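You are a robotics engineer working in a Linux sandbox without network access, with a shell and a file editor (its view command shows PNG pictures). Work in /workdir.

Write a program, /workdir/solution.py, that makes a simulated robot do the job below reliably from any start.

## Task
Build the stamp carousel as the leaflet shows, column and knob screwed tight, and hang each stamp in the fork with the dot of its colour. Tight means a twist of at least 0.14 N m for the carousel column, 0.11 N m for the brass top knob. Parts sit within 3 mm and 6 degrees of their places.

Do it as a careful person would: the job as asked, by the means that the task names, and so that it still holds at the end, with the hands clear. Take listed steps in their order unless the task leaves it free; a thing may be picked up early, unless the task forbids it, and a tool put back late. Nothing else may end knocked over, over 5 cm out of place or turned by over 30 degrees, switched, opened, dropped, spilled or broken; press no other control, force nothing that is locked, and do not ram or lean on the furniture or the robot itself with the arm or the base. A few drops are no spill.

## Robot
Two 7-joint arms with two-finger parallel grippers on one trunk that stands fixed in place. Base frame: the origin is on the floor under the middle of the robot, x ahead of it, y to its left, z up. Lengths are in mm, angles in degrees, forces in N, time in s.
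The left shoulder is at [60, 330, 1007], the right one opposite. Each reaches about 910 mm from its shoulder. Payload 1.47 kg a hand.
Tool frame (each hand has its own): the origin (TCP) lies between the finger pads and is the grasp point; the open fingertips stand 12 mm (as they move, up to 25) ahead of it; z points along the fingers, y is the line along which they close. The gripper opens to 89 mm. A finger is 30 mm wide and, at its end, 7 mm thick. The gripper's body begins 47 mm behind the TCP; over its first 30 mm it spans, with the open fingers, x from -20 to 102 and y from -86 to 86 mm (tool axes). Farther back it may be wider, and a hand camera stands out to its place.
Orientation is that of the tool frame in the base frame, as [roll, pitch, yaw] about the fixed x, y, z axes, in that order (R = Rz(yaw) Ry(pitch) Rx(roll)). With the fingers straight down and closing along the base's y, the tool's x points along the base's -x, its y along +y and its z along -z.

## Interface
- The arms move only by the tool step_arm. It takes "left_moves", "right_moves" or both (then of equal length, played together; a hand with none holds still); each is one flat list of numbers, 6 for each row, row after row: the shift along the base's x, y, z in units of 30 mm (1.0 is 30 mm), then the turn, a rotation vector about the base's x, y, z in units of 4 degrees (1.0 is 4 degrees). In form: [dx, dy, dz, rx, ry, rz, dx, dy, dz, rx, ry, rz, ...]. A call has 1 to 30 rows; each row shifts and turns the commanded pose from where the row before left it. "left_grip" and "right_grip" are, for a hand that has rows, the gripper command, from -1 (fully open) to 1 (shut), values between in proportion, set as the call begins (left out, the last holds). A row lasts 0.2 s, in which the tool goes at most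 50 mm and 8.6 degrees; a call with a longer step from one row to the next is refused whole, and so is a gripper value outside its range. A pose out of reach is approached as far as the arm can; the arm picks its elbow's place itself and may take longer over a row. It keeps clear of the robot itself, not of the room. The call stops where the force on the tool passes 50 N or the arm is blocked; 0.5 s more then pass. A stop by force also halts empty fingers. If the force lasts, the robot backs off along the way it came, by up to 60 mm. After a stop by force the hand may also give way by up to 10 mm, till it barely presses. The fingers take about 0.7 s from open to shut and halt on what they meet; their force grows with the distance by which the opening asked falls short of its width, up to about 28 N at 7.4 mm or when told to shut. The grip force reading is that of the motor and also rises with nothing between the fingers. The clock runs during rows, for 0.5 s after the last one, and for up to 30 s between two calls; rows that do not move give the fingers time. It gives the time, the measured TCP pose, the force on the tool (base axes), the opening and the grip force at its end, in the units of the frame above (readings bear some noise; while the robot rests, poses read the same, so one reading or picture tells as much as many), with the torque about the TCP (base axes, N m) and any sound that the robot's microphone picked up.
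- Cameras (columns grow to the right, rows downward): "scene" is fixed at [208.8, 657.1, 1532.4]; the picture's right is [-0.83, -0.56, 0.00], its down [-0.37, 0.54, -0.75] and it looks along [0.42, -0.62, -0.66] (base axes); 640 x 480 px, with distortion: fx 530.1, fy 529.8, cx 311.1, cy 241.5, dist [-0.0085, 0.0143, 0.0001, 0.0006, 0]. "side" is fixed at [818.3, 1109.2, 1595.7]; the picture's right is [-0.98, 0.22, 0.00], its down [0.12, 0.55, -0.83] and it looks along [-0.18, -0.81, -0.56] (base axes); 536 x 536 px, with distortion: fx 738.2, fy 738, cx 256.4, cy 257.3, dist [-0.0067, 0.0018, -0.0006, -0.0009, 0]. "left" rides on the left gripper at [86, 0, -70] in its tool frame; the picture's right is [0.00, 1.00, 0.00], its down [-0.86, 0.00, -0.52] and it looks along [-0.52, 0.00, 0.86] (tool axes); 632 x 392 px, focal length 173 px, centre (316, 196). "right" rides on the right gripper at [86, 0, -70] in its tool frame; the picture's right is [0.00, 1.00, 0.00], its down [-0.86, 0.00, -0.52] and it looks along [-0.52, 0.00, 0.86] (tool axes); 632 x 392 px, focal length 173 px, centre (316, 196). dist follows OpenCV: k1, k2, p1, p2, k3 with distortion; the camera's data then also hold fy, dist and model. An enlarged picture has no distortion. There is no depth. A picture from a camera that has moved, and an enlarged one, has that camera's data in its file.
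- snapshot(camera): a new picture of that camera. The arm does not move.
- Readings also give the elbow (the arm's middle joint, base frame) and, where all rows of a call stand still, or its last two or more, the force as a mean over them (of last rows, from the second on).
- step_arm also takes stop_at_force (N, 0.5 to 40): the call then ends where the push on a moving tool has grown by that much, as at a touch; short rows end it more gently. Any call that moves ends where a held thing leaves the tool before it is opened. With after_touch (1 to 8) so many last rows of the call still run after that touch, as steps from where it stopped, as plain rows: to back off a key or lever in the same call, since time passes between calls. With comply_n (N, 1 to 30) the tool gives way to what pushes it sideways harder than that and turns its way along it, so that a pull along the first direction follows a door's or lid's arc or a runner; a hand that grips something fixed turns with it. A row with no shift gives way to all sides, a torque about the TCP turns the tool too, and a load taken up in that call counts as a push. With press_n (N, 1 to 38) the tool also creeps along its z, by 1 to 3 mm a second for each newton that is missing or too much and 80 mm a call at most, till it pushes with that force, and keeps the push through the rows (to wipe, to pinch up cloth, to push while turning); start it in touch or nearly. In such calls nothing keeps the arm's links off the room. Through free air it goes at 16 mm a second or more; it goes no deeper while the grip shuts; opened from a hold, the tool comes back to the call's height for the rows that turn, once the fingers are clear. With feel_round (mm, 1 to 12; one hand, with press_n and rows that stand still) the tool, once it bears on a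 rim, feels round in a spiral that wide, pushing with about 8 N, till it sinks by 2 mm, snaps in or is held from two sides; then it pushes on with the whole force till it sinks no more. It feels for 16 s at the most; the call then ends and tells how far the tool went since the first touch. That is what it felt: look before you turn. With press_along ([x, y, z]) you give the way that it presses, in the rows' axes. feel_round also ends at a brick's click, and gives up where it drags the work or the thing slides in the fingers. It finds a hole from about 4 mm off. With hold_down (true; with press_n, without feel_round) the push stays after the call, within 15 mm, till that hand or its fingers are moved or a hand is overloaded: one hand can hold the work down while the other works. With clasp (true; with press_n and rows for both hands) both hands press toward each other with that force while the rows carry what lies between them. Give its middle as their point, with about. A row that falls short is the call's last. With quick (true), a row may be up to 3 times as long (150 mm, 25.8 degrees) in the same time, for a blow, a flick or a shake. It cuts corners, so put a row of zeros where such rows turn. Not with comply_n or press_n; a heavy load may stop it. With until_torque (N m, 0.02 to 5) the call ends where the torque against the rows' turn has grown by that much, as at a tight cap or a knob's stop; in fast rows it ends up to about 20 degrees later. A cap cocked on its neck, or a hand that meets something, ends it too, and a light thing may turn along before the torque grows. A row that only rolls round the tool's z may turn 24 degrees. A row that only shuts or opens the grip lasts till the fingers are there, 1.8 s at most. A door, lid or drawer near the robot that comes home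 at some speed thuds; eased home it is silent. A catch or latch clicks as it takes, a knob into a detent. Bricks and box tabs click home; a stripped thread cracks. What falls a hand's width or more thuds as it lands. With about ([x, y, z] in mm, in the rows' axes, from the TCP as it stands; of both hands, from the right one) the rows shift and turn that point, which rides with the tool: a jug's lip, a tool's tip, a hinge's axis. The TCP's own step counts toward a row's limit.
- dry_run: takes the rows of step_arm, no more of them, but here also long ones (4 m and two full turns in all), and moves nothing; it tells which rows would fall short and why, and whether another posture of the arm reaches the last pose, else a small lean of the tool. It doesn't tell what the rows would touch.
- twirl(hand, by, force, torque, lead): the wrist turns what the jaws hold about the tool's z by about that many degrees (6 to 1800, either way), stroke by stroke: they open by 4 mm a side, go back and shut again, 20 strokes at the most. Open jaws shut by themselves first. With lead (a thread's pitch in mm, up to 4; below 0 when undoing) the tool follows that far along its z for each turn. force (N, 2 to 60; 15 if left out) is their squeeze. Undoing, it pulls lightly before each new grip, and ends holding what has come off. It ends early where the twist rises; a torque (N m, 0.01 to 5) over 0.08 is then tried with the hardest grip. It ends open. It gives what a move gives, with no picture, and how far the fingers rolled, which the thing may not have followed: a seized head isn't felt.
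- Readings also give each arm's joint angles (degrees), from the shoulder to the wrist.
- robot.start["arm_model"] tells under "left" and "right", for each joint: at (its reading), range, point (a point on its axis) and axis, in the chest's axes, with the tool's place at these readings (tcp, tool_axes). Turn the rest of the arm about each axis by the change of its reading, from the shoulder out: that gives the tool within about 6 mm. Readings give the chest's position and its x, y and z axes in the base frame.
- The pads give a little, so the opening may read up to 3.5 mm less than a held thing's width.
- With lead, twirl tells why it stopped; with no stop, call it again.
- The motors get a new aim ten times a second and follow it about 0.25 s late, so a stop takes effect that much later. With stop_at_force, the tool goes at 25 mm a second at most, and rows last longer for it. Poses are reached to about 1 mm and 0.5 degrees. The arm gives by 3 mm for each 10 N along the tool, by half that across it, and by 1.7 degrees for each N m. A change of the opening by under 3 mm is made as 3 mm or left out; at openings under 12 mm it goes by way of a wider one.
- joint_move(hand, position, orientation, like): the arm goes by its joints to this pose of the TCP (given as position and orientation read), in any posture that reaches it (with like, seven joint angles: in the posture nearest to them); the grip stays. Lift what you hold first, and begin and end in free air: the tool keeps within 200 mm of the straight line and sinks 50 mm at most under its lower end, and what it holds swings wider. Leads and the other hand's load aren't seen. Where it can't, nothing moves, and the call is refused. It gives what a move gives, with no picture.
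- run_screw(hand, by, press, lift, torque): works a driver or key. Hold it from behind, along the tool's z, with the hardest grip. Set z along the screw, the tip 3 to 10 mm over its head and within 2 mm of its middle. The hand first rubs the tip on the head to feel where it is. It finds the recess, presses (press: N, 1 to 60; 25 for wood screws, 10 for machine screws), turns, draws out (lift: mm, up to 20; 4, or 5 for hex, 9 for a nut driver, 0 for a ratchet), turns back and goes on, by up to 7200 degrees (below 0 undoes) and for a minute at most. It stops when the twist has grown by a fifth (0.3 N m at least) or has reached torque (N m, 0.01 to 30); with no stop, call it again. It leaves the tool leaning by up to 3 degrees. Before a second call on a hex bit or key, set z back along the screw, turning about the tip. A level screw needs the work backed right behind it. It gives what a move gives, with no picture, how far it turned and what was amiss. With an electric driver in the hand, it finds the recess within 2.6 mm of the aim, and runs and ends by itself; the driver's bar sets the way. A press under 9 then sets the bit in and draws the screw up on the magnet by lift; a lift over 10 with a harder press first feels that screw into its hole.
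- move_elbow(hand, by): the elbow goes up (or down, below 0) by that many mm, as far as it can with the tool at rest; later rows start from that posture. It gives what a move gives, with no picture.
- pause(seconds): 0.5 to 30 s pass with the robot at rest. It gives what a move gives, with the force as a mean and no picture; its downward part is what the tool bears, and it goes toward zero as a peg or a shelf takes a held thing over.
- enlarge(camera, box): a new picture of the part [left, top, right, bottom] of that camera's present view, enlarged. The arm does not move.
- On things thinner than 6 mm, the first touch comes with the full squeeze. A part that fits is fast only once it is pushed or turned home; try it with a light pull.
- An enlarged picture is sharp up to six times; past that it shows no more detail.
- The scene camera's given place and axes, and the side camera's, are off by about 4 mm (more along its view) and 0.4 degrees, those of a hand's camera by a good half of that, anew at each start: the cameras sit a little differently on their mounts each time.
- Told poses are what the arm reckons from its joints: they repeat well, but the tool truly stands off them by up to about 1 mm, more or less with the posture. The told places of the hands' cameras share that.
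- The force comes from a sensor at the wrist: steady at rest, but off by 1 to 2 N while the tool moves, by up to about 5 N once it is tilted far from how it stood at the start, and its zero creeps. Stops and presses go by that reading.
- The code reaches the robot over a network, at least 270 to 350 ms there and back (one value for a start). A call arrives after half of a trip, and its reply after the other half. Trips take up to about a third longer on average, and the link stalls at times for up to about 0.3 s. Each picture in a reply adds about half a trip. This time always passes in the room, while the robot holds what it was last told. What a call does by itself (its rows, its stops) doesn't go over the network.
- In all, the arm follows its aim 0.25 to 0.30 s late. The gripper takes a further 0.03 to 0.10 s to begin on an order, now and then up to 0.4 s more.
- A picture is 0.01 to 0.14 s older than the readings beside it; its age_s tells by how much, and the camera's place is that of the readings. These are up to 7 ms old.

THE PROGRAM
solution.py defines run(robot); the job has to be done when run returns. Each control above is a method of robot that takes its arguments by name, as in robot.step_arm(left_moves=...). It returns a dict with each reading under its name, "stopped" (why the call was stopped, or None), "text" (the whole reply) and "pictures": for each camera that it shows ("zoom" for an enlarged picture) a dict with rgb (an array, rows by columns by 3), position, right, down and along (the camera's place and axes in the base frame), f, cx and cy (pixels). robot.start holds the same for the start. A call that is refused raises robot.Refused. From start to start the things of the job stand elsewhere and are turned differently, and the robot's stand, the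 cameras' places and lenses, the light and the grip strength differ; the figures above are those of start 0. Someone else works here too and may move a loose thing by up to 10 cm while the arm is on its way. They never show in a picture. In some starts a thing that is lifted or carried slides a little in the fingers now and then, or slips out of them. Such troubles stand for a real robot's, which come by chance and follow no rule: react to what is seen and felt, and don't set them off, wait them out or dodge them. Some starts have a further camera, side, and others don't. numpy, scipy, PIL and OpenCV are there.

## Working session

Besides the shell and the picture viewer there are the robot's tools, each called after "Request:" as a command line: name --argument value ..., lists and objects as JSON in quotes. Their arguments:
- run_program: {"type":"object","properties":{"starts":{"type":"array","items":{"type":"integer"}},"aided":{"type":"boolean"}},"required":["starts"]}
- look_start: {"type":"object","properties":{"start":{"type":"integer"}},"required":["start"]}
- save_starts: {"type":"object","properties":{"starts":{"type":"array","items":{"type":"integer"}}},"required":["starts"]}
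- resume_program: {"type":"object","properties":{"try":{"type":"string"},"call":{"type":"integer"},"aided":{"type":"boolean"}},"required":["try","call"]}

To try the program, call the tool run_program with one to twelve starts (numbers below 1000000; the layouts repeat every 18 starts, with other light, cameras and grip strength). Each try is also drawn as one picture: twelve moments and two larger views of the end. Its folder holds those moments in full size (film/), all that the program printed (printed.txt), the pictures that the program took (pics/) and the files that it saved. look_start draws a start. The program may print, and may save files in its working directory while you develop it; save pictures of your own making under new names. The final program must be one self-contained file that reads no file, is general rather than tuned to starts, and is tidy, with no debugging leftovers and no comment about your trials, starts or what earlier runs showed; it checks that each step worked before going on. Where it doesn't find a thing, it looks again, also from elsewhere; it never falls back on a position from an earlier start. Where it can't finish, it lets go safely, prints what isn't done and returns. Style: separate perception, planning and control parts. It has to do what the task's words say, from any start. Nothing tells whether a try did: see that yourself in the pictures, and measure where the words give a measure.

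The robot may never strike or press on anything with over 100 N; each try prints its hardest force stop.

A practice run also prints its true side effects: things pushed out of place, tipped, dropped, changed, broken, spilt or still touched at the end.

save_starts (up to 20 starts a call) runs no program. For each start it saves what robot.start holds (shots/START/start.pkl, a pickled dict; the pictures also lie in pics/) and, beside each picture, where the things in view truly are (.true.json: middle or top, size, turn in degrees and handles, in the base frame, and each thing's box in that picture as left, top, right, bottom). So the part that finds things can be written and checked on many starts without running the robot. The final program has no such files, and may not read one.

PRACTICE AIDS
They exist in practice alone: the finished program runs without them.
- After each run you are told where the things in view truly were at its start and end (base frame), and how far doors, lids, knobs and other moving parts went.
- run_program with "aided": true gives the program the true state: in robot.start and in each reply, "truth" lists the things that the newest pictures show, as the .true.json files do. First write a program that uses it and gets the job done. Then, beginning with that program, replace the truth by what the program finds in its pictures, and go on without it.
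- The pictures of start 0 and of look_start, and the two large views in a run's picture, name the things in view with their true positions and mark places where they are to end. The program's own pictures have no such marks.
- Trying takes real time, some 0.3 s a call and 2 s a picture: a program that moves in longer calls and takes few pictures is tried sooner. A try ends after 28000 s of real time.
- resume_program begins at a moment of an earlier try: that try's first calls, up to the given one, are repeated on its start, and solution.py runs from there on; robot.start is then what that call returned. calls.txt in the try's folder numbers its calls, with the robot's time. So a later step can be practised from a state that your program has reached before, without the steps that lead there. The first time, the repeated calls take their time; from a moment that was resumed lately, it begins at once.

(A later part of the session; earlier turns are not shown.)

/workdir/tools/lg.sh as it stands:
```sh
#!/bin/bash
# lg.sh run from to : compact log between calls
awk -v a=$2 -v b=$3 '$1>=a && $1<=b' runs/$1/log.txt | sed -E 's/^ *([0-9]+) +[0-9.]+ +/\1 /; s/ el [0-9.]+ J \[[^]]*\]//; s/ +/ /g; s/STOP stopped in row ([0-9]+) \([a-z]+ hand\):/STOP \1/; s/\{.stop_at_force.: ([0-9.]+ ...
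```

Request:
run_program --starts '[54,55,56,57,58,59,60,61,62,63,64,65]' --aided true

```text
start 54: the program ran to its end; ended at 1138 s after 376 calls; force stops 0; side effects: none; picture: runs/017_start54/film.png
truly, at the start (base frame, mm): iron carousel foot middle [675.0, 92.0, 819.0], turned 159.0 degrees; carousel wheel middle [571.0, 346.0, 811.0], turned -111.0 degrees; red office stamp middle [589.0, -125.0, 837.0], turned -68.0 degrees; yellow office stamp middle [521.0, 45.0, 837.0], turned 61.0 degrees; green office stamp middle [586.0, -257.0, 837.0], turned 92.0 degrees; blue office stamp middle [708.0, -124.0, 837.0], turned -100.0 degrees; purple office stamp middle [733.0, -284.0, 837.0], turned 148.0 degrees; black office stamp middle [790.0, -194.0, 837.0], turned -102.0 degrees; carousel column middle [729.0, 321.0, 869.0], turned 5.0 degrees; brass top knob middle [761.0, 393.0, 813.0], turned 35.0 degrees
truly, at the end (base frame, mm): iron carousel foot middle [674.0, 92.0, 819.0], turned 158.0 degrees; carousel wheel middle [674.0, 93.0, 940.0], turned -74.0 degrees; red office stamp middle [621.0, 78.0, 916.0], turned -75.0 degrees; yellow office stamp middle [660.0, 38.0, 916.0], turned -14.0 degrees; green office stamp middle [715.0, 55.0, 916.0], turned 49.0 degrees; blue office stamp middle [730.0, 109.0, 916.0], turned 107.0 degrees; purple office stamp middle [688.0, 148.0, 916.0], turned 166.0 degrees; black office stamp middle [634.0, 132.0, 916.0], turned -136.0 degrees; carousel column middle [674.0, 92.0, 894.0], turned -6.0 degrees; brass top knob middle [674.0, 92.0, 966.0], turned 21.0 degrees
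truly, parts that move: top tissue drawer slides from 0 (shut) to 336 (open) mm: 0 at the start, 0 to 0 on the way, 0 at the end; third tissue drawer slides from 0 (shut) to 336 (open) mm: 0 at the start, 0 to 0 on the way, 0 at the end; top card drawer slides from 0 (shut) to 336 (open) mm: 0 at the start, 0 to 0 on the way, 0 at the end; third card drawer slides from 0 (shut) to 336 (open) mm: 0 at the start, 0 to 0 on the way, 0 at the end
Trouble: the right hand did not get there (None)
Trouble: the right hand did not get there (None)
The carousel is built.
CHECK ok
end t=1136 calls=373 cpu=41

start 55: the program ran to its end; ended at 1258 s after 432 calls; force stops 0; side effects: none; picture: runs/017_start55/film.png
truly, at the start (base frame, mm): iron carousel foot middle [564.0, 144.0, 819.0], turned 4.0 degrees; carousel wheel middle [544.0, 399.0, 811.0], turned 3.0 degrees; red office stamp middle [717.0, -266.0, 837.0], turned -61.0 degrees; yellow office stamp middle [586.0, -14.0, 837.0], turned -32.0 degrees; green office stamp middle [654.0, -170.0, 837.0], turned 91.0 degrees; blue office stamp middle [509.0, -265.0, 837.0], turned -53.0 degrees; purple office stamp middle [565.0, -79.0, 837.0], turned -97.0 degrees; black office stamp middle [475.0, -63.0, 837.0], turned -99.0 degrees; carousel column middle [700.0, 287.0, 869.0], turned -37.0 degrees; brass top knob middle [465.0, 159.0, 813.0], turned -12.0 degrees
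truly, at the end (base frame, mm): iron carousel foot middle [564.0, 144.0, 819.0], turned 4.0 degrees; carousel wheel middle [565.0, 144.0, 940.0], turned 58.0 degrees; red office stamp middle [612.0, 115.0, 916.0], turned 64.0 degrees; yellow office stamp middle [615.0, 172.0, 916.0], turned 122.0 degrees; green office stamp middle [566.0, 201.0, 916.0], turned 178.0 degrees; blue office stamp middle [517.0, 174.0, 916.0], turned -120.0 degrees; purple office stamp middle [515.0, 118.0, 916.0], turned -62.0 degrees; black office stamp middle [563.0, 89.0, 916.0], turned -3.0 degrees; carousel column middle [564.0, 144.0, 894.0], turned -63.0 degrees; brass top knob middle [564.0, 144.0, 966.0], turned 3.0 degrees
truly, parts that move: top tissue drawer slides from 0 (shut) to 336 (open) mm: 0 at the start, 0 to 0 on the way, 0 at the end; top card drawer slides from 0 (shut) to 336 (open) mm: 0 at the start, 0 to 0 on the way, 0 at the end; third tissue drawer slides from 0 (shut) to 336 (open) mm: 0 at the start, 0 to 0 on the way, 0 at the end; third card drawer slides from 0 (shut) to 336 (open) mm: 0 at the start, 0 to 0 on the way, 0 at the end
Trouble: the wheel would not go on
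The carousel is built.
CHECK red [-0.5  0.   5.1  0. ]
end t=1256 calls=429 cpu=44

start 56: the program ran to its end; ended at 1590 s after 477 calls; force stops 0; side effects: none; picture: runs/017_start56/film.png
truly, at the start (base frame, mm): iron carousel foot middle [675.0, -134.0, 819.0], turned 20.0 degrees; carousel wheel middle [645.0, 46.0, 811.0], turned -97.0 degrees; red office stamp middle [700.0, -414.0, 837.0], turned 88.0 degrees; yellow office stamp middle [656.0, -276.0, 837.0], turned 103.0 degrees; green office stamp middle [728.0, -305.0, 837.0], turned 15.0 degrees; blue office stamp middle [556.0, -230.0, 837.0], turned 102.0 degrees; purple office stamp middle [609.0, -394.0, 837.0], turned -97.0 degrees; black office stamp middle [762.0, -408.0, 837.0], turned 86.0 degrees; carousel column middle [765.0, 55.0, 869.0], turned -32.0 degrees; brass top knob middle [695.0, 166.0, 813.0], turned -161.0 degrees
truly, at the end (base frame, mm): iron carousel foot middle [675.0, -135.0, 819.0], turned 20.0 degrees; carousel wheel middle [645.0, 46.0, 811.0], turned -97.0 degrees; red office stamp middle [700.0, -414.0, 837.0], turned 88.0 degrees; yellow office stamp middle [656.0, -276.0, 837.0], turned 103.0 degrees; green office stamp middle [728.0, -305.0, 837.0], turned 15.0 degrees; blue office stamp middle [556.0, -230.0, 837.0], turned 102.0 degrees; purple office stamp middle [609.0, -394.0, 837.0], turned -97.0 degrees; black office stamp middle [762.0, -408.0, 837.0], turned 86.0 degrees; carousel column middle [155.0, 105.0, 57.0], turned -139.0 degrees; brass top knob middle [695.0, 166.0, 813.0], turned -161.0 degrees
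truly, parts that move: top tissue drawer slides from 0 (shut) to 336 (open) mm: 0 at the start, 0 to 0 on the way, 0 at the end; top card drawer slides from 0 (shut) to 336 (open) mm: 0 at the start, 0 to 0 on the way, 0 at the end; third card drawer slides from 0 (shut) to 336 (open) mm: 0 at the start, 0 to 0 on the way, 0 at the end; third tissue drawer slides from 0 (shut) to 336 (open) mm: 0 at the start, 0 to 0 on the way, 0 at the end
Trouble: the column slid far in the fingers
Trouble: the column could not be taken
Trouble: the grip on the column failed
Trouble: there is no free way for the left hand
Trouble: the grip on the column failed
Trouble: the column was not found
Trouble: the column was not found
Not done: screw the column on, put the wheel on, screw the knob on, hang the red stamp, hang the yellow stamp, hang the green stamp, hang the blue stamp, hang the purple stamp, hang the black stamp
CHECK column [-520.  240. -762.] wheel [-30. 181.  -8.] knob [ 20. 301.  -6.] red [223.5 -79.   82.9   0. ] yellow [ 85.7 -79.  110.7   0. ] green [121.5 -79.   -2.3   0. ] blue [ 95.7 -79.  153.4   0. ] purple [210.7 -79.  -82.7   0. ] black [229.9 -79.   68.3   0. ]
end t=1589 calls=474 cpu=734

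start 57: the program ran to its end; ended at 1097 s after 364 calls; force stops 0; side effects: none; picture: runs/017_start57/film.png
truly, at the start (base frame, mm): iron carousel foot middle [635.0, 9.0, 819.0], turned -103.0 degrees; carousel wheel middle [521.0, 196.0, 811.0], turned -94.0 degrees; red office stamp middle [501.0, -100.0, 837.0], turned 30.0 degrees; yellow office stamp middle [552.0, -230.0, 837.0], turned -14.0 degrees; green office stamp middle [647.0, -271.0, 837.0], turned -20.0 degrees; blue office stamp middle [740.0, -239.0, 837.0], turned 115.0 degrees; purple office stamp middle [469.0, 45.0, 837.0], turned 125.0 degrees; black office stamp middle [639.0, -119.0, 837.0], turned -118.0 degrees; carousel column middle [675.0, 300.0, 869.0], turned 31.0 degrees; brass top knob middle [579.0, 311.0, 813.0], turned -70.0 degrees
truly, at the end (base frame, mm): iron carousel foot middle [634.0, 9.0, 819.0], turned -103.0 degrees; carousel wheel middle [634.0, 10.0, 940.0], turned -60.0 degrees; red office stamp middle [586.0, -17.0, 916.0], turned -60.0 degrees; yellow office stamp middle [634.0, -46.0, 916.0], turned 0.0 degrees; green office stamp middle [683.0, -17.0, 916.0], turned 64.0 degrees; blue office stamp middle [683.0, 39.0, 916.0], turned 123.0 degrees; purple office stamp middle [634.0, 67.0, 916.0], turned -179.0 degrees; black office stamp middle [587.0, 38.0, 916.0], turned -120.0 degrees; carousel column middle [634.0, 9.0, 894.0], turned 3.0 degrees; brass top knob middle [634.0, 9.0, 966.0], turned -101.0 degrees
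truly, parts that move: top tissue drawer slides from 0 (shut) to 336 (open) mm: 0 at the start, 0 to 0 on the way, 0 at the end; third tissue drawer slides from 0 (shut) to 336 (open) mm: 0 at the start, 0 to 0 on the way, 0 at the end; top card drawer slides from 0 (shut) to 336 (open) mm: 0 at the start, 0 to 0 on the way, 0 at the end; third card drawer slides from 0 (shut) to 336 (open) mm: 0 at the start, 0 to 0 on the way, 0 at the end
The carousel is built.
CHECK red [-2.   0.   1.6  0. ]
end t=1096 calls=361 cpu=41

start 58: the program ran to its end; ended at 1329 s after 466 calls; force stops 0; side effects: none; picture: runs/017_start58/film.png
truly, at the start (base frame, mm): iron carousel foot middle [518.0, 159.0, 819.0], turned 121.0 degrees; carousel wheel middle [470.0, 353.0, 811.0], turned -1.0 degrees; red office stamp middle [568.0, -129.0, 837.0], turned 140.0 degrees; yellow office stamp middle [626.0, -33.0, 837.0], turned -90.0 degrees; green office stamp middle [436.0, -83.0, 837.0], turned -120.0 degrees; blue office stamp middle [725.0, -192.0, 837.0], turned -54.0 degrees; purple office stamp middle [421.0, -213.0, 837.0], turned 175.0 degrees; black office stamp middle [393.0, 113.0, 837.0], turned 106.0 degrees; carousel column middle [729.0, 373.0, 869.0], turned -27.0 degrees; brass top knob middle [624.0, 286.0, 813.0], turned -22.0 degrees; top tissue drawer middle [548.0, 25.0, 666.0], slid to 0.0 (shut 0.0, open 336.0); stamp carousel leaflet middle [774.0, 120.0, 933.0], turned -90.0 degrees
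truly, at the end (base frame, mm): iron carousel foot middle [518.0, 159.0, 819.0], turned 121.0 degrees; carousel wheel middle [518.0, 159.0, 940.0], turned 20.0 degrees; red office stamp middle [537.0, 107.0, 916.0], turned 19.0 degrees; yellow office stamp middle [572.0, 148.0, 916.0], turned 78.0 degrees; green office stamp middle [554.0, 202.0, 916.0], turned 140.0 degrees; blue office stamp middle [498.0, 212.0, 916.0], turned -159.0 degrees; purple office stamp middle [463.0, 170.0, 916.0], turned -101.0 degrees; black office stamp middle [482.0, 118.0, 916.0], turned -41.0 degrees; carousel column middle [518.0, 159.0, 894.0], turned -147.0 degrees; brass top knob middle [518.0, 159.0, 965.0], turned 23.0 degrees
truly, parts that move: top tissue drawer slides from 0 (shut) to 336 (open) mm: 0 at the start, 0 to 0 on the way, 0 at the end; top card drawer slides from 0 (shut) to 336 (open) mm: 0 at the start, 0 to 0 on the way, 0 at the end; third card drawer slides from 0 (shut) to 336 (open) mm: 0 at the start, 0 to 0 on the way, 0 at the end; third tissue drawer slides from 0 (shut) to 336 (open) mm: 0 at the start, 0 to 0 on the way, 0 at the end
Trouble: the green stamp does not hang right
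Trouble: the green stamp does not hang right
Trouble: the green stamp does not hang right
The carousel is built.
CHECK black [-2.   0.   0.3  0. ]
end t=1327 calls=463 cpu=50

start 59: the program ran to its end; ended at 1058 s after 363 calls; force stops 0; side effects: none; picture: runs/017_start59/film.png
truly, at the start (base frame, mm): iron carousel foot middle [621.0, -10.0, 819.0], turned -95.0 degrees; carousel wheel middle [578.0, 172.0, 811.0], turned 89.0 degrees; red office stamp middle [561.0, -188.0, 837.0], turned 28.0 degrees; yellow office stamp middle [652.0, -177.0, 837.0], turned -145.0 degrees; green office stamp middle [632.0, -342.0, 837.0], turned -3.0 degrees; blue office stamp middle [468.0, 69.0, 837.0], turned 102.0 degrees; purple office stamp middle [523.0, -245.0, 837.0], turned 137.0 degrees; black office stamp middle [539.0, -313.0, 837.0], turned 58.0 degrees; carousel column middle [683.0, 173.0, 869.0], turned -14.0 degrees; brass top knob middle [801.0, 284.0, 813.0], turned 83.0 degrees
truly, at the end (base frame, mm): iron carousel foot middle [621.0, -10.0, 819.0], turned -95.0 degrees; carousel wheel middle [621.0, -10.0, 940.0], turned 121.0 degrees; red office stamp middle [669.0, 20.0, 916.0], turned 123.0 degrees; yellow office stamp middle [619.0, 46.0, 916.0], turned -178.0 degrees; green office stamp middle [572.0, 17.0, 916.0], turned -118.0 degrees; blue office stamp middle [573.0, -39.0, 916.0], turned -60.0 degrees; purple office stamp middle [623.0, -66.0, 916.0], turned 0.0 degrees; black office stamp middle [670.0, -36.0, 916.0], turned 64.0 degrees; carousel column middle [621.0, -10.0, 894.0], turned 8.0 degrees; brass top knob middle [621.0, -10.0, 966.0], turned 51.0 degrees
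truly, parts that move: top tissue drawer slides from 0 (shut) to 336 (open) mm: 0 at the start, 0 to 0 on the way, 0 at the end; third tissue drawer slides from 0 (shut) to 336 (open) mm: 0 at the start, 0 to 0 on the way, 0 at the end; top card drawer slides from 0 (shut) to 336 (open) mm: 0 at the start, 0 to 0 on the way, 0 at the end; third card drawer slides from 0 (shut) to 336 (open) mm: 0 at the start, 0 to 0 on the way, 0 at the end
The carousel is built.
CHECK ok
end t=1056 calls=360 cpu=40

start 60: the program ran to its end; ended at 1307 s after 472 calls; force stops 0; side effects: none; picture: runs/017_start60/film.png
truly, at the start (base frame, mm): iron carousel foot middle [625.0, 26.0, 819.0], turned -94.0 degrees; carousel wheel middle [604.0, 302.0, 811.0], turned 163.0 degrees; red office stamp middle [605.0, -168.0, 837.0], turned -104.0 degrees; yellow office stamp middle [584.0, 162.0, 837.0], turned -176.0 degrees; green office stamp middle [704.0, -167.0, 837.0], turned -118.0 degrees; blue office stamp middle [673.0, -262.0, 837.0], turned -172.0 degrees; purple office stamp middle [604.0, -242.0, 837.0], turned 117.0 degrees; black office stamp middle [528.0, -91.0, 837.0], turned -120.0 degrees; carousel column middle [734.0, 259.0, 869.0], turned 4.0 degrees; brass top knob middle [629.0, -96.0, 813.0], turned -117.0 degrees; stamp carousel leaflet middle [850.0, -3.0, 933.0], turned -88.0 degrees
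truly, at the end (base frame, mm): iron carousel foot middle [625.0, 26.0, 819.0], turned -94.0 degrees; carousel wheel middle [625.0, 26.0, 940.0], turned -175.0 degrees; red office stamp middle [619.0, 83.0, 916.0], turned -172.0 degrees; yellow office stamp middle [574.0, 50.0, 916.0], turned -117.0 degrees; green office stamp middle [579.0, -5.0, 916.0], turned -55.0 degrees; blue office stamp middle [629.0, -30.0, 916.0], turned 3.0 degrees; purple office stamp middle [676.0, 3.0, 916.0], turned 65.0 degrees; black office stamp middle [671.0, 59.0, 916.0], turned 126.0 degrees; carousel column middle [625.0, 26.0, 894.0], turned -19.0 degrees; brass top knob middle [625.0, 26.0, 966.0], turned -127.0 degrees
truly, parts that move: top tissue drawer slides from 0 (shut) to 336 (open) mm: 0 at the start, 0 to 0 on the way, 0 at the end; top card drawer slides from 0 (shut) to 336 (open) mm: 0 at the start, 0 to 0 on the way, 0 at the end; third tissue drawer slides from 0 (shut) to 336 (open) mm: 0 at the start, 0 to 0 on the way, 0 at the end; third card drawer slides from 0 (shut) to 336 (open) mm: 0 at the start, 0 to 0 on the way, 0 at the end
Trouble: the red stamp slipped out of the fingers
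Trouble: the wheel was not felt under the purple stamp's head
The carousel is built.
CHECK ok
end t=1306 calls=469 cpu=50

start 61: the program ran to its end; ended at 1093 s after 363 calls; force stops 0; side effects: none; picture: runs/017_start61/film.png
truly, at the start (base frame, mm): iron carousel foot middle [504.0, 158.0, 819.0], turned 178.0 degrees; carousel wheel middle [482.0, 366.0, 811.0], turned 135.0 degrees; red office stamp middle [609.0, -173.0, 837.0], turned -96.0 degrees; yellow office stamp middle [431.0, -73.0, 837.0], turned -159.0 degrees; green office stamp middle [496.0, -193.0, 837.0], turned -129.0 degrees; blue office stamp middle [503.0, 25.0, 837.0], turned 75.0 degrees; purple office stamp middle [549.0, -119.0, 837.0], turned 152.0 degrees; black office stamp middle [679.0, -76.0, 837.0], turned -155.0 degrees; carousel column middle [639.0, 351.0, 869.0], turned -4.0 degrees; brass top knob middle [627.0, -1.0, 813.0], turned 131.0 degrees; stamp carousel leaflet middle [770.0, 186.0, 933.0], turned -89.0 degrees
truly, at the end (base frame, mm): iron carousel foot middle [504.0, 158.0, 819.0], turned 178.0 degrees; carousel wheel middle [504.0, 158.0, 940.0], turned 53.0 degrees; red office stamp middle [549.0, 124.0, 916.0], turned 54.0 degrees; yellow office stamp middle [555.0, 180.0, 916.0], turned 114.0 degrees; green office stamp middle [512.0, 215.0, 916.0], turned 174.0 degrees; blue office stamp middle [459.0, 193.0, 916.0], turned -129.0 degrees; purple office stamp middle [452.0, 137.0, 916.0], turned -67.0 degrees; black office stamp middle [498.0, 103.0, 916.0], turned -9.0 degrees; carousel column middle [504.0, 158.0, 894.0], turned -79.0 degrees; brass top knob middle [504.0, 158.0, 966.0], turned -153.0 degrees
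truly, parts that move: top tissue drawer slides from 0 (shut) to 336 (open) mm: 0 at the start, 0 to 0 on the way, 0 at the end; top card drawer slides from 0 (shut) to 336 (open) mm: 0 at the start, 0 to 0 on the way, 0 at the end; third card drawer slides from 0 (shut) to 336 (open) mm: 0 at the start, 0 to 0 on the way, 0 at the end; third tissue drawer slides from 0 (shut) to 336 (open) mm: 0 at the start, 0 to 0 on the way, 0 at the end
Trouble: the yellow stamp does not hang right
The carousel is built.
CHECK ok
end t=1091 calls=360 cpu=40

start 62: the program ran to its end; ended at 1062 s after 363 calls; force stops 0; side effects: none; picture: runs/017_start62/film.png
truly, at the start (base frame, mm): iron carousel foot middle [524.0, 93.0, 819.0], turned -77.0 degrees; carousel wheel middle [569.0, 287.0, 811.0], turned 85.0 degrees; red office stamp middle [486.0, -77.0, 837.0], turned 170.0 degrees; yellow office stamp middle [702.0, -259.0, 837.0], turned -145.0 degrees; green office stamp middle [577.0, -253.0, 837.0], turned 170.0 degrees; blue office stamp middle [543.0, -33.0, 837.0], turned 73.0 degrees; purple office stamp middle [673.0, -90.0, 837.0], turned -166.0 degrees; black office stamp middle [564.0, -180.0, 837.0], turned -38.0 degrees; carousel column middle [693.0, 168.0, 869.0], turned 24.0 degrees; brass top knob middle [714.0, 275.0, 813.0], turned -41.0 degrees
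truly, at the end (base frame, mm): iron carousel foot middle [524.0, 93.0, 819.0], turned -77.0 degrees; carousel wheel middle [524.0, 93.0, 940.0], turned 152.0 degrees; red office stamp middle [550.0, 144.0, 916.0], turned 153.0 degrees; yellow office stamp middle [493.0, 141.0, 916.0], turned -148.0 degrees; green office stamp middle [467.0, 91.0, 916.0], turned -89.0 degrees; blue office stamp middle [497.0, 44.0, 916.0], turned -29.0 degrees; purple office stamp middle [553.0, 46.0, 916.0], turned 31.0 degrees; black office stamp middle [579.0, 95.0, 916.0], turned 96.0 degrees; carousel column middle [524.0, 93.0, 894.0], turned 38.0 degrees; brass top knob middle [524.0, 93.0, 965.0], turned -68.0 degrees
truly, parts that move: top tissue drawer slides from 0 (shut) to 336 (open) mm: 0 at the start, 0 to 0 on the way, 0 at the end; top card drawer slides from 0 (shut) to 336 (open) mm: 0 at the start, 0 to 0 on the way, 0 at the end; third tissue drawer slides from 0 (shut) to 336 (open) mm: 0 at the start, 0 to 0 on the way, 0 at the end; third card drawer slides from 0 (shut) to 336 (open) mm: 0 at the start, 0 to 0 on the way, 0 at the end
The carousel is built.
CHECK ok
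end t=1060 calls=360 cpu=42

start 63: the program ran to its end; ended at 1152 s after 395 calls; force stops 0; side effects: none; picture: runs/017_start63/film.png
truly, at the start (base frame, mm): iron carousel foot middle [523.0, -110.0, 819.0], turned -173.0 degrees; carousel wheel middle [547.0, 148.0, 811.0], turned 121.0 degrees; red office stamp middle [571.0, -336.0, 837.0], turned 77.0 degrees; yellow office stamp middle [684.0, -329.0, 837.0], turned -120.0 degrees; green office stamp middle [624.0, -272.0, 837.0], turned -4.0 degrees; blue office stamp middle [639.0, -73.0, 837.0], turned 178.0 degrees; purple office stamp middle [494.0, -257.0, 837.0], turned 130.0 degrees; black office stamp middle [520.0, -393.0, 837.0], turned -169.0 degrees; carousel column middle [686.0, 193.0, 869.0], turned 11.0 degrees; brass top knob middle [740.0, 229.0, 813.0], turned 106.0 degrees
truly, at the end (base frame, mm): iron carousel foot middle [523.0, -110.0, 819.0], turned -173.0 degrees; carousel wheel middle [523.0, -110.0, 940.0], turned 34.0 degrees; red office stamp middle [554.0, -156.0, 916.0], turned 34.0 degrees; yellow office stamp middle [578.0, -106.0, 916.0], turned 94.0 degrees; green office stamp middle [548.0, -59.0, 916.0], turned 154.0 degrees; blue office stamp middle [491.0, -62.0, 916.0], turned -148.0 degrees; purple office stamp middle [465.0, -113.0, 916.0], turned -88.0 degrees; black office stamp middle [497.0, -160.0, 916.0], turned -27.0 degrees; carousel column middle [523.0, -110.0, 894.0], turned -42.0 degrees; brass top knob middle [523.0, -110.0, 966.0], turned 3.0 degrees
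truly, parts that move: top tissue drawer slides from 0 (shut) to 336 (open) mm: 0 at the start, 0 to 0 on the way, 0 at the end; top card drawer slides from 0 (shut) to 336 (open) mm: 0 at the start, 0 to 0 on the way, 0 at the end; third tissue drawer slides from 0 (shut) to 336 (open) mm: 0 at the start, 0 to 0 on the way, 0 at the end; third card drawer slides from 0 (shut) to 336 (open) mm: 0 at the start, 0 to 0 on the way, 0 at the end
Trouble: the purple stamp slipped out of the fingers
The carousel is built.
CHECK ok
end t=1150 calls=392 cpu=43

start 64: the program ran to its end; ended at 2349 s after 872 calls; force stops 0; side effects: wj stamp yellow on the floor; picture: runs/017_start64/film.png
truly, at the start (base frame, mm): iron carousel foot middle [525.0, -22.0, 819.0], turned -9.0 degrees; carousel wheel middle [561.0, 170.0, 811.0], turned -84.0 degrees; red office stamp middle [496.0, -234.0, 837.0], turned -22.0 degrees; yellow office stamp middle [749.0, -276.0, 837.0], turned -66.0 degrees; green office stamp middle [578.0, -224.0, 837.0], turned 81.0 degrees; blue office stamp middle [626.0, -161.0, 837.0], turned 117.0 degrees; purple office stamp middle [544.0, -160.0, 837.0], turned 2.0 degrees; black office stamp middle [485.0, -347.0, 837.0], turned -173.0 degrees; carousel column middle [683.0, 208.0, 869.0], turned -4.0 degrees; brass top knob middle [431.0, 150.0, 813.0], turned 175.0 degrees
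truly, at the end (base frame, mm): iron carousel foot middle [524.0, -22.0, 819.0], turned -9.0 degrees; carousel wheel middle [525.0, -22.0, 940.0], turned -45.0 degrees; red office stamp middle [485.0, -61.0, 916.0], turned -44.0 degrees; yellow office stamp middle [187.0, 214.0, 12.0], turned 15.0 degrees; green office stamp middle [579.0, -36.0, 916.0], turned 76.0 degrees; blue office stamp middle [564.0, 18.0, 916.0], turned 134.0 degrees; purple office stamp middle [510.0, 32.0, 916.0], turned -166.0 degrees; black office stamp middle [471.0, -8.0, 916.0], turned -105.0 degrees; carousel column middle [524.0, -22.0, 894.0], turned -55.0 degrees; brass top knob middle [524.0, -22.0, 966.0], turned 175.0 degrees
truly, parts that move: top tissue drawer slides from 0 (shut) to 336 (open) mm: 0 at the start, 0 to 0 on the way, 0 at the end; top card drawer slides from 0 (shut) to 336 (open) mm: 0 at the start, 0 to 0 on the way, 0 at the end; third tissue drawer slides from 0 (shut) to 336 (open) mm: 0 at the start, 0 to 0 on the way, 0 at the end; third card drawer slides from 0 (shut) to 336 (open) mm: 0 at the start, 0 to 0 on the way, 0 at the end
Trouble: the yellow stamp slipped out of the fingers
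Trouble: the yellow stamp could not be taken
Trouble: the yellow stamp was not found
Trouble: the right hand did not get there (None)
Trouble: the yellow stamp was not found
Trouble: the yellow stamp was not found
Trouble: the yellow stamp was not found
Trouble: the yellow stamp was not found
Trouble: the yellow stamp was not found
Trouble: the yellow stamp was not found
Trouble: the black stamp does not hang right
Trouble: the yellow stamp was not found
Trouble: the yellow stamp was not found
Trouble: the yellow stamp was not found
Not done: hang the yellow stamp
CHECK yellow [ 354.8 -904.   140.    89. ]
end t=2348 calls=869 cpu=187

start 65: the program ran to its end; ended at 1082 s after 383 calls; force stops 0; side effects: none; picture: runs/017_start65/film.png
truly, at the start (base frame, mm): iron carousel foot middle [587.0, 6.0, 819.0], turned -1.0 degrees; carousel wheel middle [548.0, 190.0, 811.0], turned 8.0 degrees; red office stamp middle [603.0, -205.0, 837.0], turned -86.0 degrees; yellow office stamp middle [595.0, -365.0, 837.0], turned 53.0 degrees; green office stamp middle [527.0, -220.0, 837.0], turned 71.0 degrees; blue office stamp middle [480.0, -86.0, 837.0], turned -90.0 degrees; purple office stamp middle [604.0, -97.0, 837.0], turned 47.0 degrees; black office stamp middle [654.0, -347.0, 837.0], turned -3.0 degrees; carousel column middle [805.0, 199.0, 869.0], turned 3.0 degrees; brass top knob middle [680.0, 105.0, 813.0], turned -24.0 degrees
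truly, at the end (base frame, mm): iron carousel foot middle [587.0, 6.0, 819.0], turned -1.0 degrees; carousel wheel middle [587.0, 7.0, 940.0], turned 92.0 degrees; red office stamp middle [642.0, 9.0, 916.0], turned 94.0 degrees; yellow office stamp middle [613.0, 57.0, 916.0], turned 153.0 degrees; green office stamp middle [556.0, 55.0, 916.0], turned -149.0 degrees; blue office stamp middle [530.0, 5.0, 916.0], turned -88.0 degrees; purple office stamp middle [559.0, -42.0, 916.0], turned -30.0 degrees; black office stamp middle [615.0, -41.0, 916.0], turned 32.0 degrees; carousel column middle [587.0, 6.0, 894.0], turned -5.0 degrees; brass top knob middle [587.0, 6.0, 966.0], turned -52.0 degrees
truly, parts that move: top tissue drawer slides from 0 (shut) to 336 (open) mm: 0 at the start, 0 to 0 on the way, 0 at the end; top card drawer slides from 0 (shut) to 336 (open) mm: 0 at the start, 0 to 0 on the way, 0 at the end; third tissue drawer slides from 0 (shut) to 336 (open) mm: 0 at the start, 0 to 0 on the way, 0 at the end; third card drawer slides from 0 (shut) to 336 (open) mm: 0 at the start, 0 to 0 on the way, 0 at the end
The carousel is built.
CHECK ok
end t=1080 calls=380 cpu=43
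```

```bash
cd /workdir; grep -n "PRINT\|=== STEP" runs/017_start56/log.txt | cut -c1-150; tools/lg.sh 017_start56 55 110 200
```

```text
1:   0    0.0  === STEP 0 call 0
36:  42   96.6  === STEP 1 call 42
54:  51  118.5  === STEP 2 call 51
74:  62  159.8  PRINT Trouble: the column slid far in the fingers
320: 245  818.4  PRINT Trouble: the column could not be taken
355: 269  877.2  PRINT Trouble: the grip on the column failed
377: 280  907.1  PRINT Trouble: there is no free way for the left hand
487: 357 1158.1  PRINT Trouble: the grip on the column failed
569: 419 1372.4  PRINT Trouble: the column was not found
640: 472 1576.7  PRINT Trouble: the column was not found
641: 472 1576.7  === STEP 3 call 472
646: 474 1588.6  PRINT Not done: screw the column on, put the wheel on, screw the knob on, hang the red stamp, hang the yellow stamp, hang the green s
55 seen column 0.76 [764.9 54.9 800. ] -0.0/0.0 ERR [-0.12 -0.14 0.5 ] yaw 0.0 tilt 0
55 > grip column [-35.2 0. 102.2] 165.9/160.0
56 . l 5 [762.7 55.7 974.8 -14.9 20.3] F [-0.2 -0.3 -0.4] tw 0.011 w 44.5 
57 . l 18 f4.0 [762.9 55.6 908.6 -14.9 19.9] F [-0.2 -0.1 -0.7] tw 0.009 w 44.5 
58 . l 3 [762.9 55.5 908.9 -14.9 19.9] F [-0.1 -0.2 -0.7] tw 0.002 w 44.5 
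59 . l 1 {'left_grip': 1.0} [762.9 55.5 908.9 -14.9 19.9] F [-0.3 0. -0.7] tw 0.013 w 22.0 
60 . l 6 [762.9 55.6 924.8 -14.9 19.9] F [ 0. -0.3 -1.8] tw 0.010 w 22.0 
61 infingers 0.59 before ERR [-0.85 -0.78 0.15] yaw 0.0 tilt 0
61 load column d [-0.63 0. 1.75] rot [0. 0. 0.] end [-0.63 0. 1.75] w 22.0 ERR [-0.09 -0.94 -1.47] yaw 0.0 tilt 0
61 < pick True 
61 > set_down [554.9 -38.8 800. ] -15.0/0.0
61 route 0.1s (762,55,13) (750,25,15) (734,-14,15) (705,-42,15) (673,-32,15) (633,-50,15) (593,-52,15) (553,-37,16)
62 . l 20 [553.5 -37.4 926.6 -29.6 19.9] F [-0.2 -0.1 -1.6] tw 0.012 w 10.0 
62 PRINT Trouble: the column slid far in the fingers
62 > recover
63 . l 13 f6.0 [553.5 -37.9 972.7 -29.6 19.9] F [-0.3 0.1 -1.9] tw 0.008 w 10.0 
63 > set_down [554.9 -38.8 800. ] -15.1/0.0
63 route 0.0s (553,-37,34) (553,-37,34) (553,-37,30) (553,-37,30) (553,-37,25) (553,-37,25) (553,-37,20) (553,-37,16)
64 . l 5 [553. -38. 953. -30.1 19.9] F [-0.5 -0.1 -1.5] tw 0.008 w 10.0 
65 infingers 0.10 before ERR [-18.86 9.19 -10.03] yaw 0.0 tilt 23
65 load column d [0. 0. 0.] rot [0. 0. 0.] end [0. 0. 0.] w 10.0 ERR [-18.26 8.86 -10.27] yaw 0.0 tilt 23
66 . l 4 [553.1 -38. 953.2 -30.1 19.9] F [-0.4 0. -1.5] tw 0.010 w 10.0 
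67 . l 5 f3.0 [553.1 -37.6 942.7 -30.1 19.9] F [-0.1 0. -1.6] tw 0.012 w 10.0 
68 . l 30 f2.5 [553.6 -37.9 925.8 -30.1 20. ] F [ 0. -0.1 -0.3] tw 0.006 w 10.0 STOP 20 touch
68 > release
69 . l 1 {'left_grip': 0.011235955056179803} [553.6 -37.9 925.8 -30.1 20. ] F [-0.3 -0.1 -0.6] tw 0.001 w 43.9 ('heard', 'thud, thud') 
70 . l 6 [553.1 -38.1 973.2 -30.1 20. ] F [-0.2 0.1 -0.6] tw 0.012 w 43.9 
70 > fasten column
70 > mount column 5.50
70 > fetch column 
70 > find column
70 > look_round column 130
71 . l 1 {'left_grip': -1.0} [553. -38.1 973.1 -30.1 20. ] F [-0.4 -0.3 -0.5] tw 0.012 w 88.8 
72 . l 12 [ 492.6 65.6 1090.8 4.9 15. ] F [-0.1 -0.2 -0.6] tw 0.010 w 88.8 
74 . l 15 [ 435.8 -15.5 1090.3 -75. 14.9] F [-0.7 0.2 -0.4] tw 0.001 w 88.8 
75 seen column 0.26 [488.5 12.5 800. ] -0.0/0.0 ERR [333.51 -92.47 812.5 ] yaw 0.0 tilt 90
75 seen column 0.51 [509.8 6.4 811. ] -90.1/90.0 ERR [ 354.62 -168.09 754. ] yaw 0.0 tilt 90
75 < look_round False 
75 > survey 
76 . l 16 [ 450.6 330.2 1119.7 0.2 35.1] F [-0.1 -1.1 -0.5] tw 0.007 w 88.8 
78 . l 12 [ 470.2 59.3 1120.4 0.1 35. ] F [-0.7 -0.7 -0.5] tw 0.016 w 88.8 
79 > park
80 . l 17 [ 399.3 500.5 1130.4 25.1 -0.2] F [-0.1 -0.2 -0.3] tw -0.000 w 88.8 
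81 . r 17 [ 469.2 -59.9 1120. -0.2 34.9] F [ 0.2 0.5 -0.8] tw -0.012 w 88.8 
83 . r 12 [ 449.7 -330.1 1120.2 0.1 35.1] F [ 0.6 0.5 -0.7] tw -0.001 w 88.8 
84 seen column 0.53 [505.6 225.3 800. ] -0.0/0.0 ERR [350.61 120.27 812.5 ] yaw 0.0 tilt 90
84 seen column 0.71 [512.1 160.4 811. ] 91.3/90.0 ERR [355.56 124.92 754. ] yaw 0.0 tilt 90
84 > look_round column 30
85 . r 21 [450.7 140.5 980.9 -2.2 15.4] F [ 0.4 0. -0.6] tw -0.007 w 88.8 
87 . r 15 [409. 196.8 980.9 77.6 15. ] F [ 0.2 0.6 -0.7] tw -0.000 w 88.8 
88 seen column 0.20 [514.6 254.8 800. ] -0.0/0.0 ERR [359.58 149.81 812.5 ] yaw 0.0 tilt 90
88 seen column 0.45 [511. 324.1 811. ] -89.0/90.0 ERR [357.12 149.59 754. ] yaw 0.0 tilt 90
88 < look_round False 
88 > survey 
88 > park
89 . r 27 [ 399.3 -499.5 1130. -24.9 0.1] F [ 0.5 -0.2 -0.5] tw 0.010 w 88.8 
90 . r joint 0 {'position': [399.3, -499.5, 1130.0], 'orientation': [-179.8, -0.1, -24.9], 'like': [-26.558980494223746, 0.0, 0.0, 105.1, -0.0, 105.5, 0.0]} [ 399.1 -499.3 1129.6 -24.8 0. ] F [ 0. 0.3
91 . r 13 [ 560.3 -230.6 1120.4 -0.2 35.2] F [ 0.4 0.1 -0.3] tw -0.003 w 88.8 
93 . r 10 [ 369.9 -130.3 1120.1 -0.2 35. ] F [ 0.6 0.3 -0.4] tw 0.011 w 88.8 
95 . r 13 [ 400.1 -470.1 1120.3 -0.2 35. ] F [ 0.5 0.1 -0.7] tw 0.006 w 88.8 
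96 > park
97 . r 10 [ 400. -499.9 1129.9 -24.8 0. ] F [ 0.3 -0.1 -0.8] tw 0.000 w 88.8 
98 . l 10 [ 399.5 469.3 1119.9 0.3 35. ] F [ 0. -0.7 -0.8] tw 0.011 w 88.8 
100 . l 13 [ 369.4 128.9 1120. -0.2 35. ] F [ 0. -0.6 -0.6] tw 0.019 w 88.8 
102 . l 10 [ 560.1 229.5 1119.6 -0.2 35. ] F [-0.1 -1. -0.5] tw 0.017 w 88.8 
103 seen column 0.35 [821.5 -79.8 800. ] -0.0/0.0 ERR [ 666.52 -184.79 812.5 ] yaw 0.0 tilt 90
103 seen column 0.52 [507.7 213.4 811. ] 87.5/90.0 ERR [355.82 177.79 754. ] yaw 0.0 tilt 90
103 > look_round column 30
104 . l 13 [423.3 346. 981.4 22.8 15.1] F [-0.2 -0.2 -0.8] tw 0.006 w 88.8 
106 . l 15 [402.3 279.2 981.1 -57.2 15.1] F [-0.5 0.1 -0.5] tw 0.013 w 88.8 
107 seen column 0.27 [486.6 286.2 800. ] -0.0/0.0 ERR [331.64 181.16 812.5 ] yaw 0.0 tilt 90
107 seen column 0.61 [505.1 361.4 811. ] -88.2/90.0 ERR [352.25 186.98 754. ] yaw 0.0 tilt 90
107 < look_round True 
107 > pick column T(left to [-75. 55.] lean 0 [555. 159. 800.])False 
108 . l 1 {'left_grip': 0.011235955056179803} [402.3 279.2 981.1 -57.2 15.1] F [-0.3 0.2 -0.4] tw 0.014 w 43.6 
109 . l 15 [507.3 290.6 886.4 -88.1 -34.9] F [ 0.1 -1.1 -0.1] tw 0.014 w 43.6 
```

```bash
cd /workdir; cat dev/t26.py; python3 dev/t26.py 017_start56 61 65 73 75 108 2>&1 | tail -3; ls runs/017_start56/st | head -80 | tr '\n' ' '; ls runs/017_start56/ runs/017_start56/film; sed -n 60,72p runs/017_start56/calls.txt | cut -c1-250
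```

```text
exec(open('/workdir/dev/rp.py').read())
run=sys.argv[1]; ims=[]
for n in map(int,sys.argv[2:]):
    S,cams,loads,T,by=state(run,n); p=pic(run,n,cams,loads)
    ims.append(draw(p,[(q.solids[:1],q.pose) for q in S.stamps if q.pose is not None]))
save('k',ims,2)
                      ~~~~~^^^^^^^
  File "<string>", line 3, in state
FileNotFoundError: [Errno 2] No such file or directory: 'runs/017_start56/st/p0108.pkl'
i0006.pkl i0008.pkl i0011.pkl i0013.pkl i0015.pkl i0017.pkl i0019.pkl i0021.pkl i0023.pkl i0025.pkl i0027.pkl i0030.pkl i0032.pkl i0034.pkl i0036.pkl i0038.pkl i0040.pkl i0042.pkl i0044.pkl i0046.pkl i0049.pkl i0051.pkl i0054.pkl i0055.pkl i0061.pkl i0065.pkl i0073.pkl i0075.pkl i0077.pkl i0079.pkl i0082.pkl i0084.pkl i0086.pkl i0088.pkl i0092.pkl i0094.pkl i0096.pkl i0099.pkl i0101.pkl i0103.pkl i0105.pkl i0107.pkl i0110.pkl i0111.pkl i0114.pkl i0116.pkl i0121.pkl i0122.pkl i0126.pkl i0128.pkl i0131.pkl i0132.pkl i0136.pkl i0138.pkl i0140.pkl i0142.pkl i0146.pkl i0148.pkl i0151.pkl i0153.pkl i0155.pkl i0157.pkl i0159.pkl i0162.pkl i0164.pkl i0166.pkl i0169.pkl i0171.pkl i0174.pkl i0175.pkl i0178.pkl i0179.pkl i0182.pkl i0183.pkl i0186.pkl i0188.pkl i0191.pkl i0192.pkl i0195.pkl i0197.pkl runs/017_start56/:
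calls.txt
film
film.png
fit
log.txt
pics
printed.txt
solution.py
st

runs/017_start56/film:
00_0s.png
01_47s.png
02_89s.png
03_149s.png
04_248s.png
05_384s.png
06_501s.png
07_713s.png
08_1006s.png
09_1244s.png
10_1459s.png
11_1590s.png
60 153.9 s step_arm
61 154.3 s enlarge
62 159.8 s step_arm
63 163.3 s step_arm
64 165.3 s step_arm
65 165.7 s enlarge
66 167.8 s step_arm
67 169.7 s step_arm
68 174.6 s step_arm
69 176.1 s step_arm
70 178.2 s step_arm
71 179.8 s step_arm
72 183.1 s step_arm
```

```bash
cd /workdir; python3 dev/t26.py 017_start56 61 65 73 75 2>&1 | tail -3
```

```text
(no output)
```

View /workdir/view/k.png

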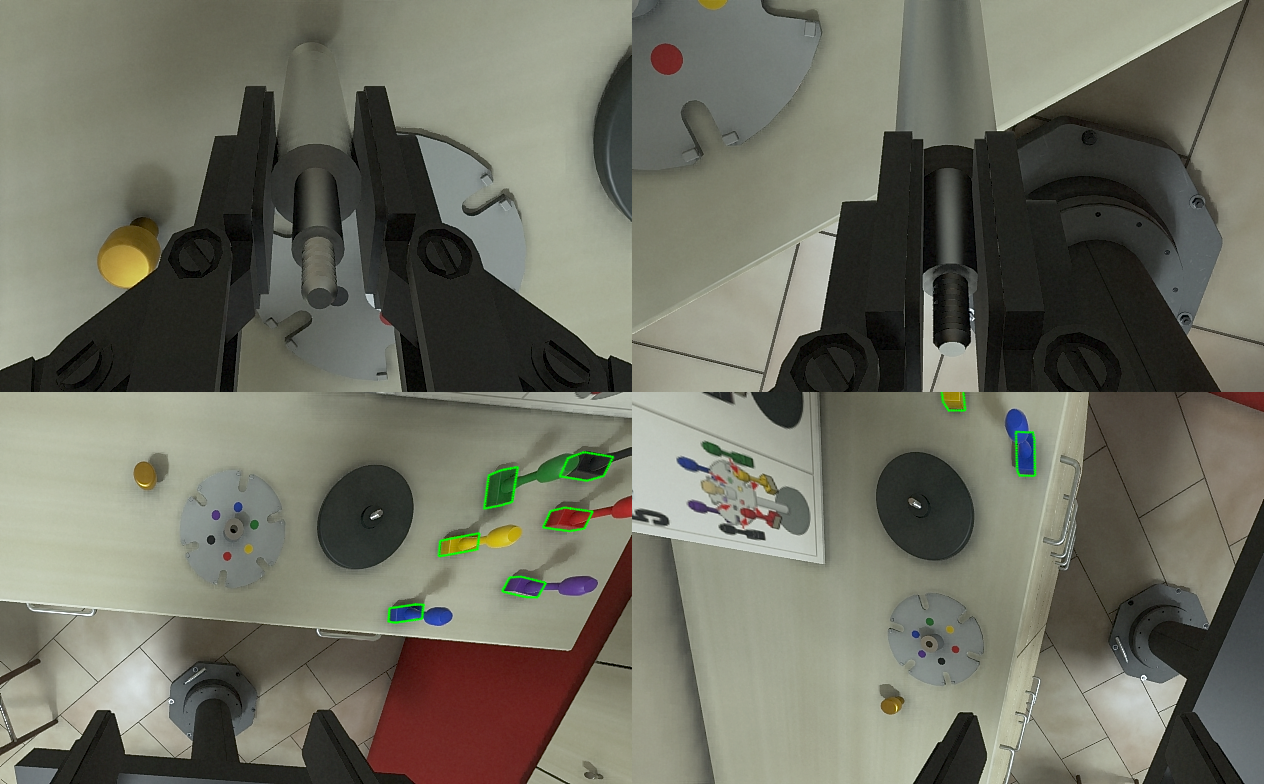

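```bash
cd /workdir; grep -n "PRINT\|=== STEP" runs/017_start64/log.txt | cut -c1-130 | head -24
```

```text
1:   0    0.0  === STEP 0 call 0
36:  42   98.5  === STEP 1 call 42
54:  51  119.8  === STEP 2 call 51
112:  90  312.4  === STEP 3 call 90
150: 113  364.1  === STEP 4 call 113
205: 149  582.1  === STEP 5 call 149
259: 184  661.6  === STEP 6 call 184
284: 199  690.7  PRINT Trouble: the yellow stamp slipped out of the fingers
476: 315 1002.9  PRINT Trouble: the yellow stamp could not be taken
608: 402 1213.6  PRINT Trouble: the yellow stamp was not found
609: 402 1213.6  === STEP 7 call 402
665: 435 1302.3  === STEP 8 call 435
692: 451 1339.2  PRINT Trouble: the right hand did not get there (None)
766: 495 1449.5  === STEP 9 call 495
817: 525 1514.6  === STEP 10 call 525
871: 557 1587.0  === STEP 11 call 557
919: 589 1660.6  PRINT Trouble: the yellow stamp was not found
965: 619 1732.7  PRINT Trouble: the yellow stamp was not found
1011: 649 1804.4  PRINT Trouble: the yellow stamp was not found
1012: 649 1804.4  === STEP 12 call 649
1058: 679 1876.2  PRINT Trouble: the yellow stamp was not found
1104: 709 1949.8  PRINT Trouble: the yellow stamp was not found
1151: 740 2025.0  PRINT Trouble: the yellow stamp was not found
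1152: 740 2025.0  === STEP 13 call 740
```

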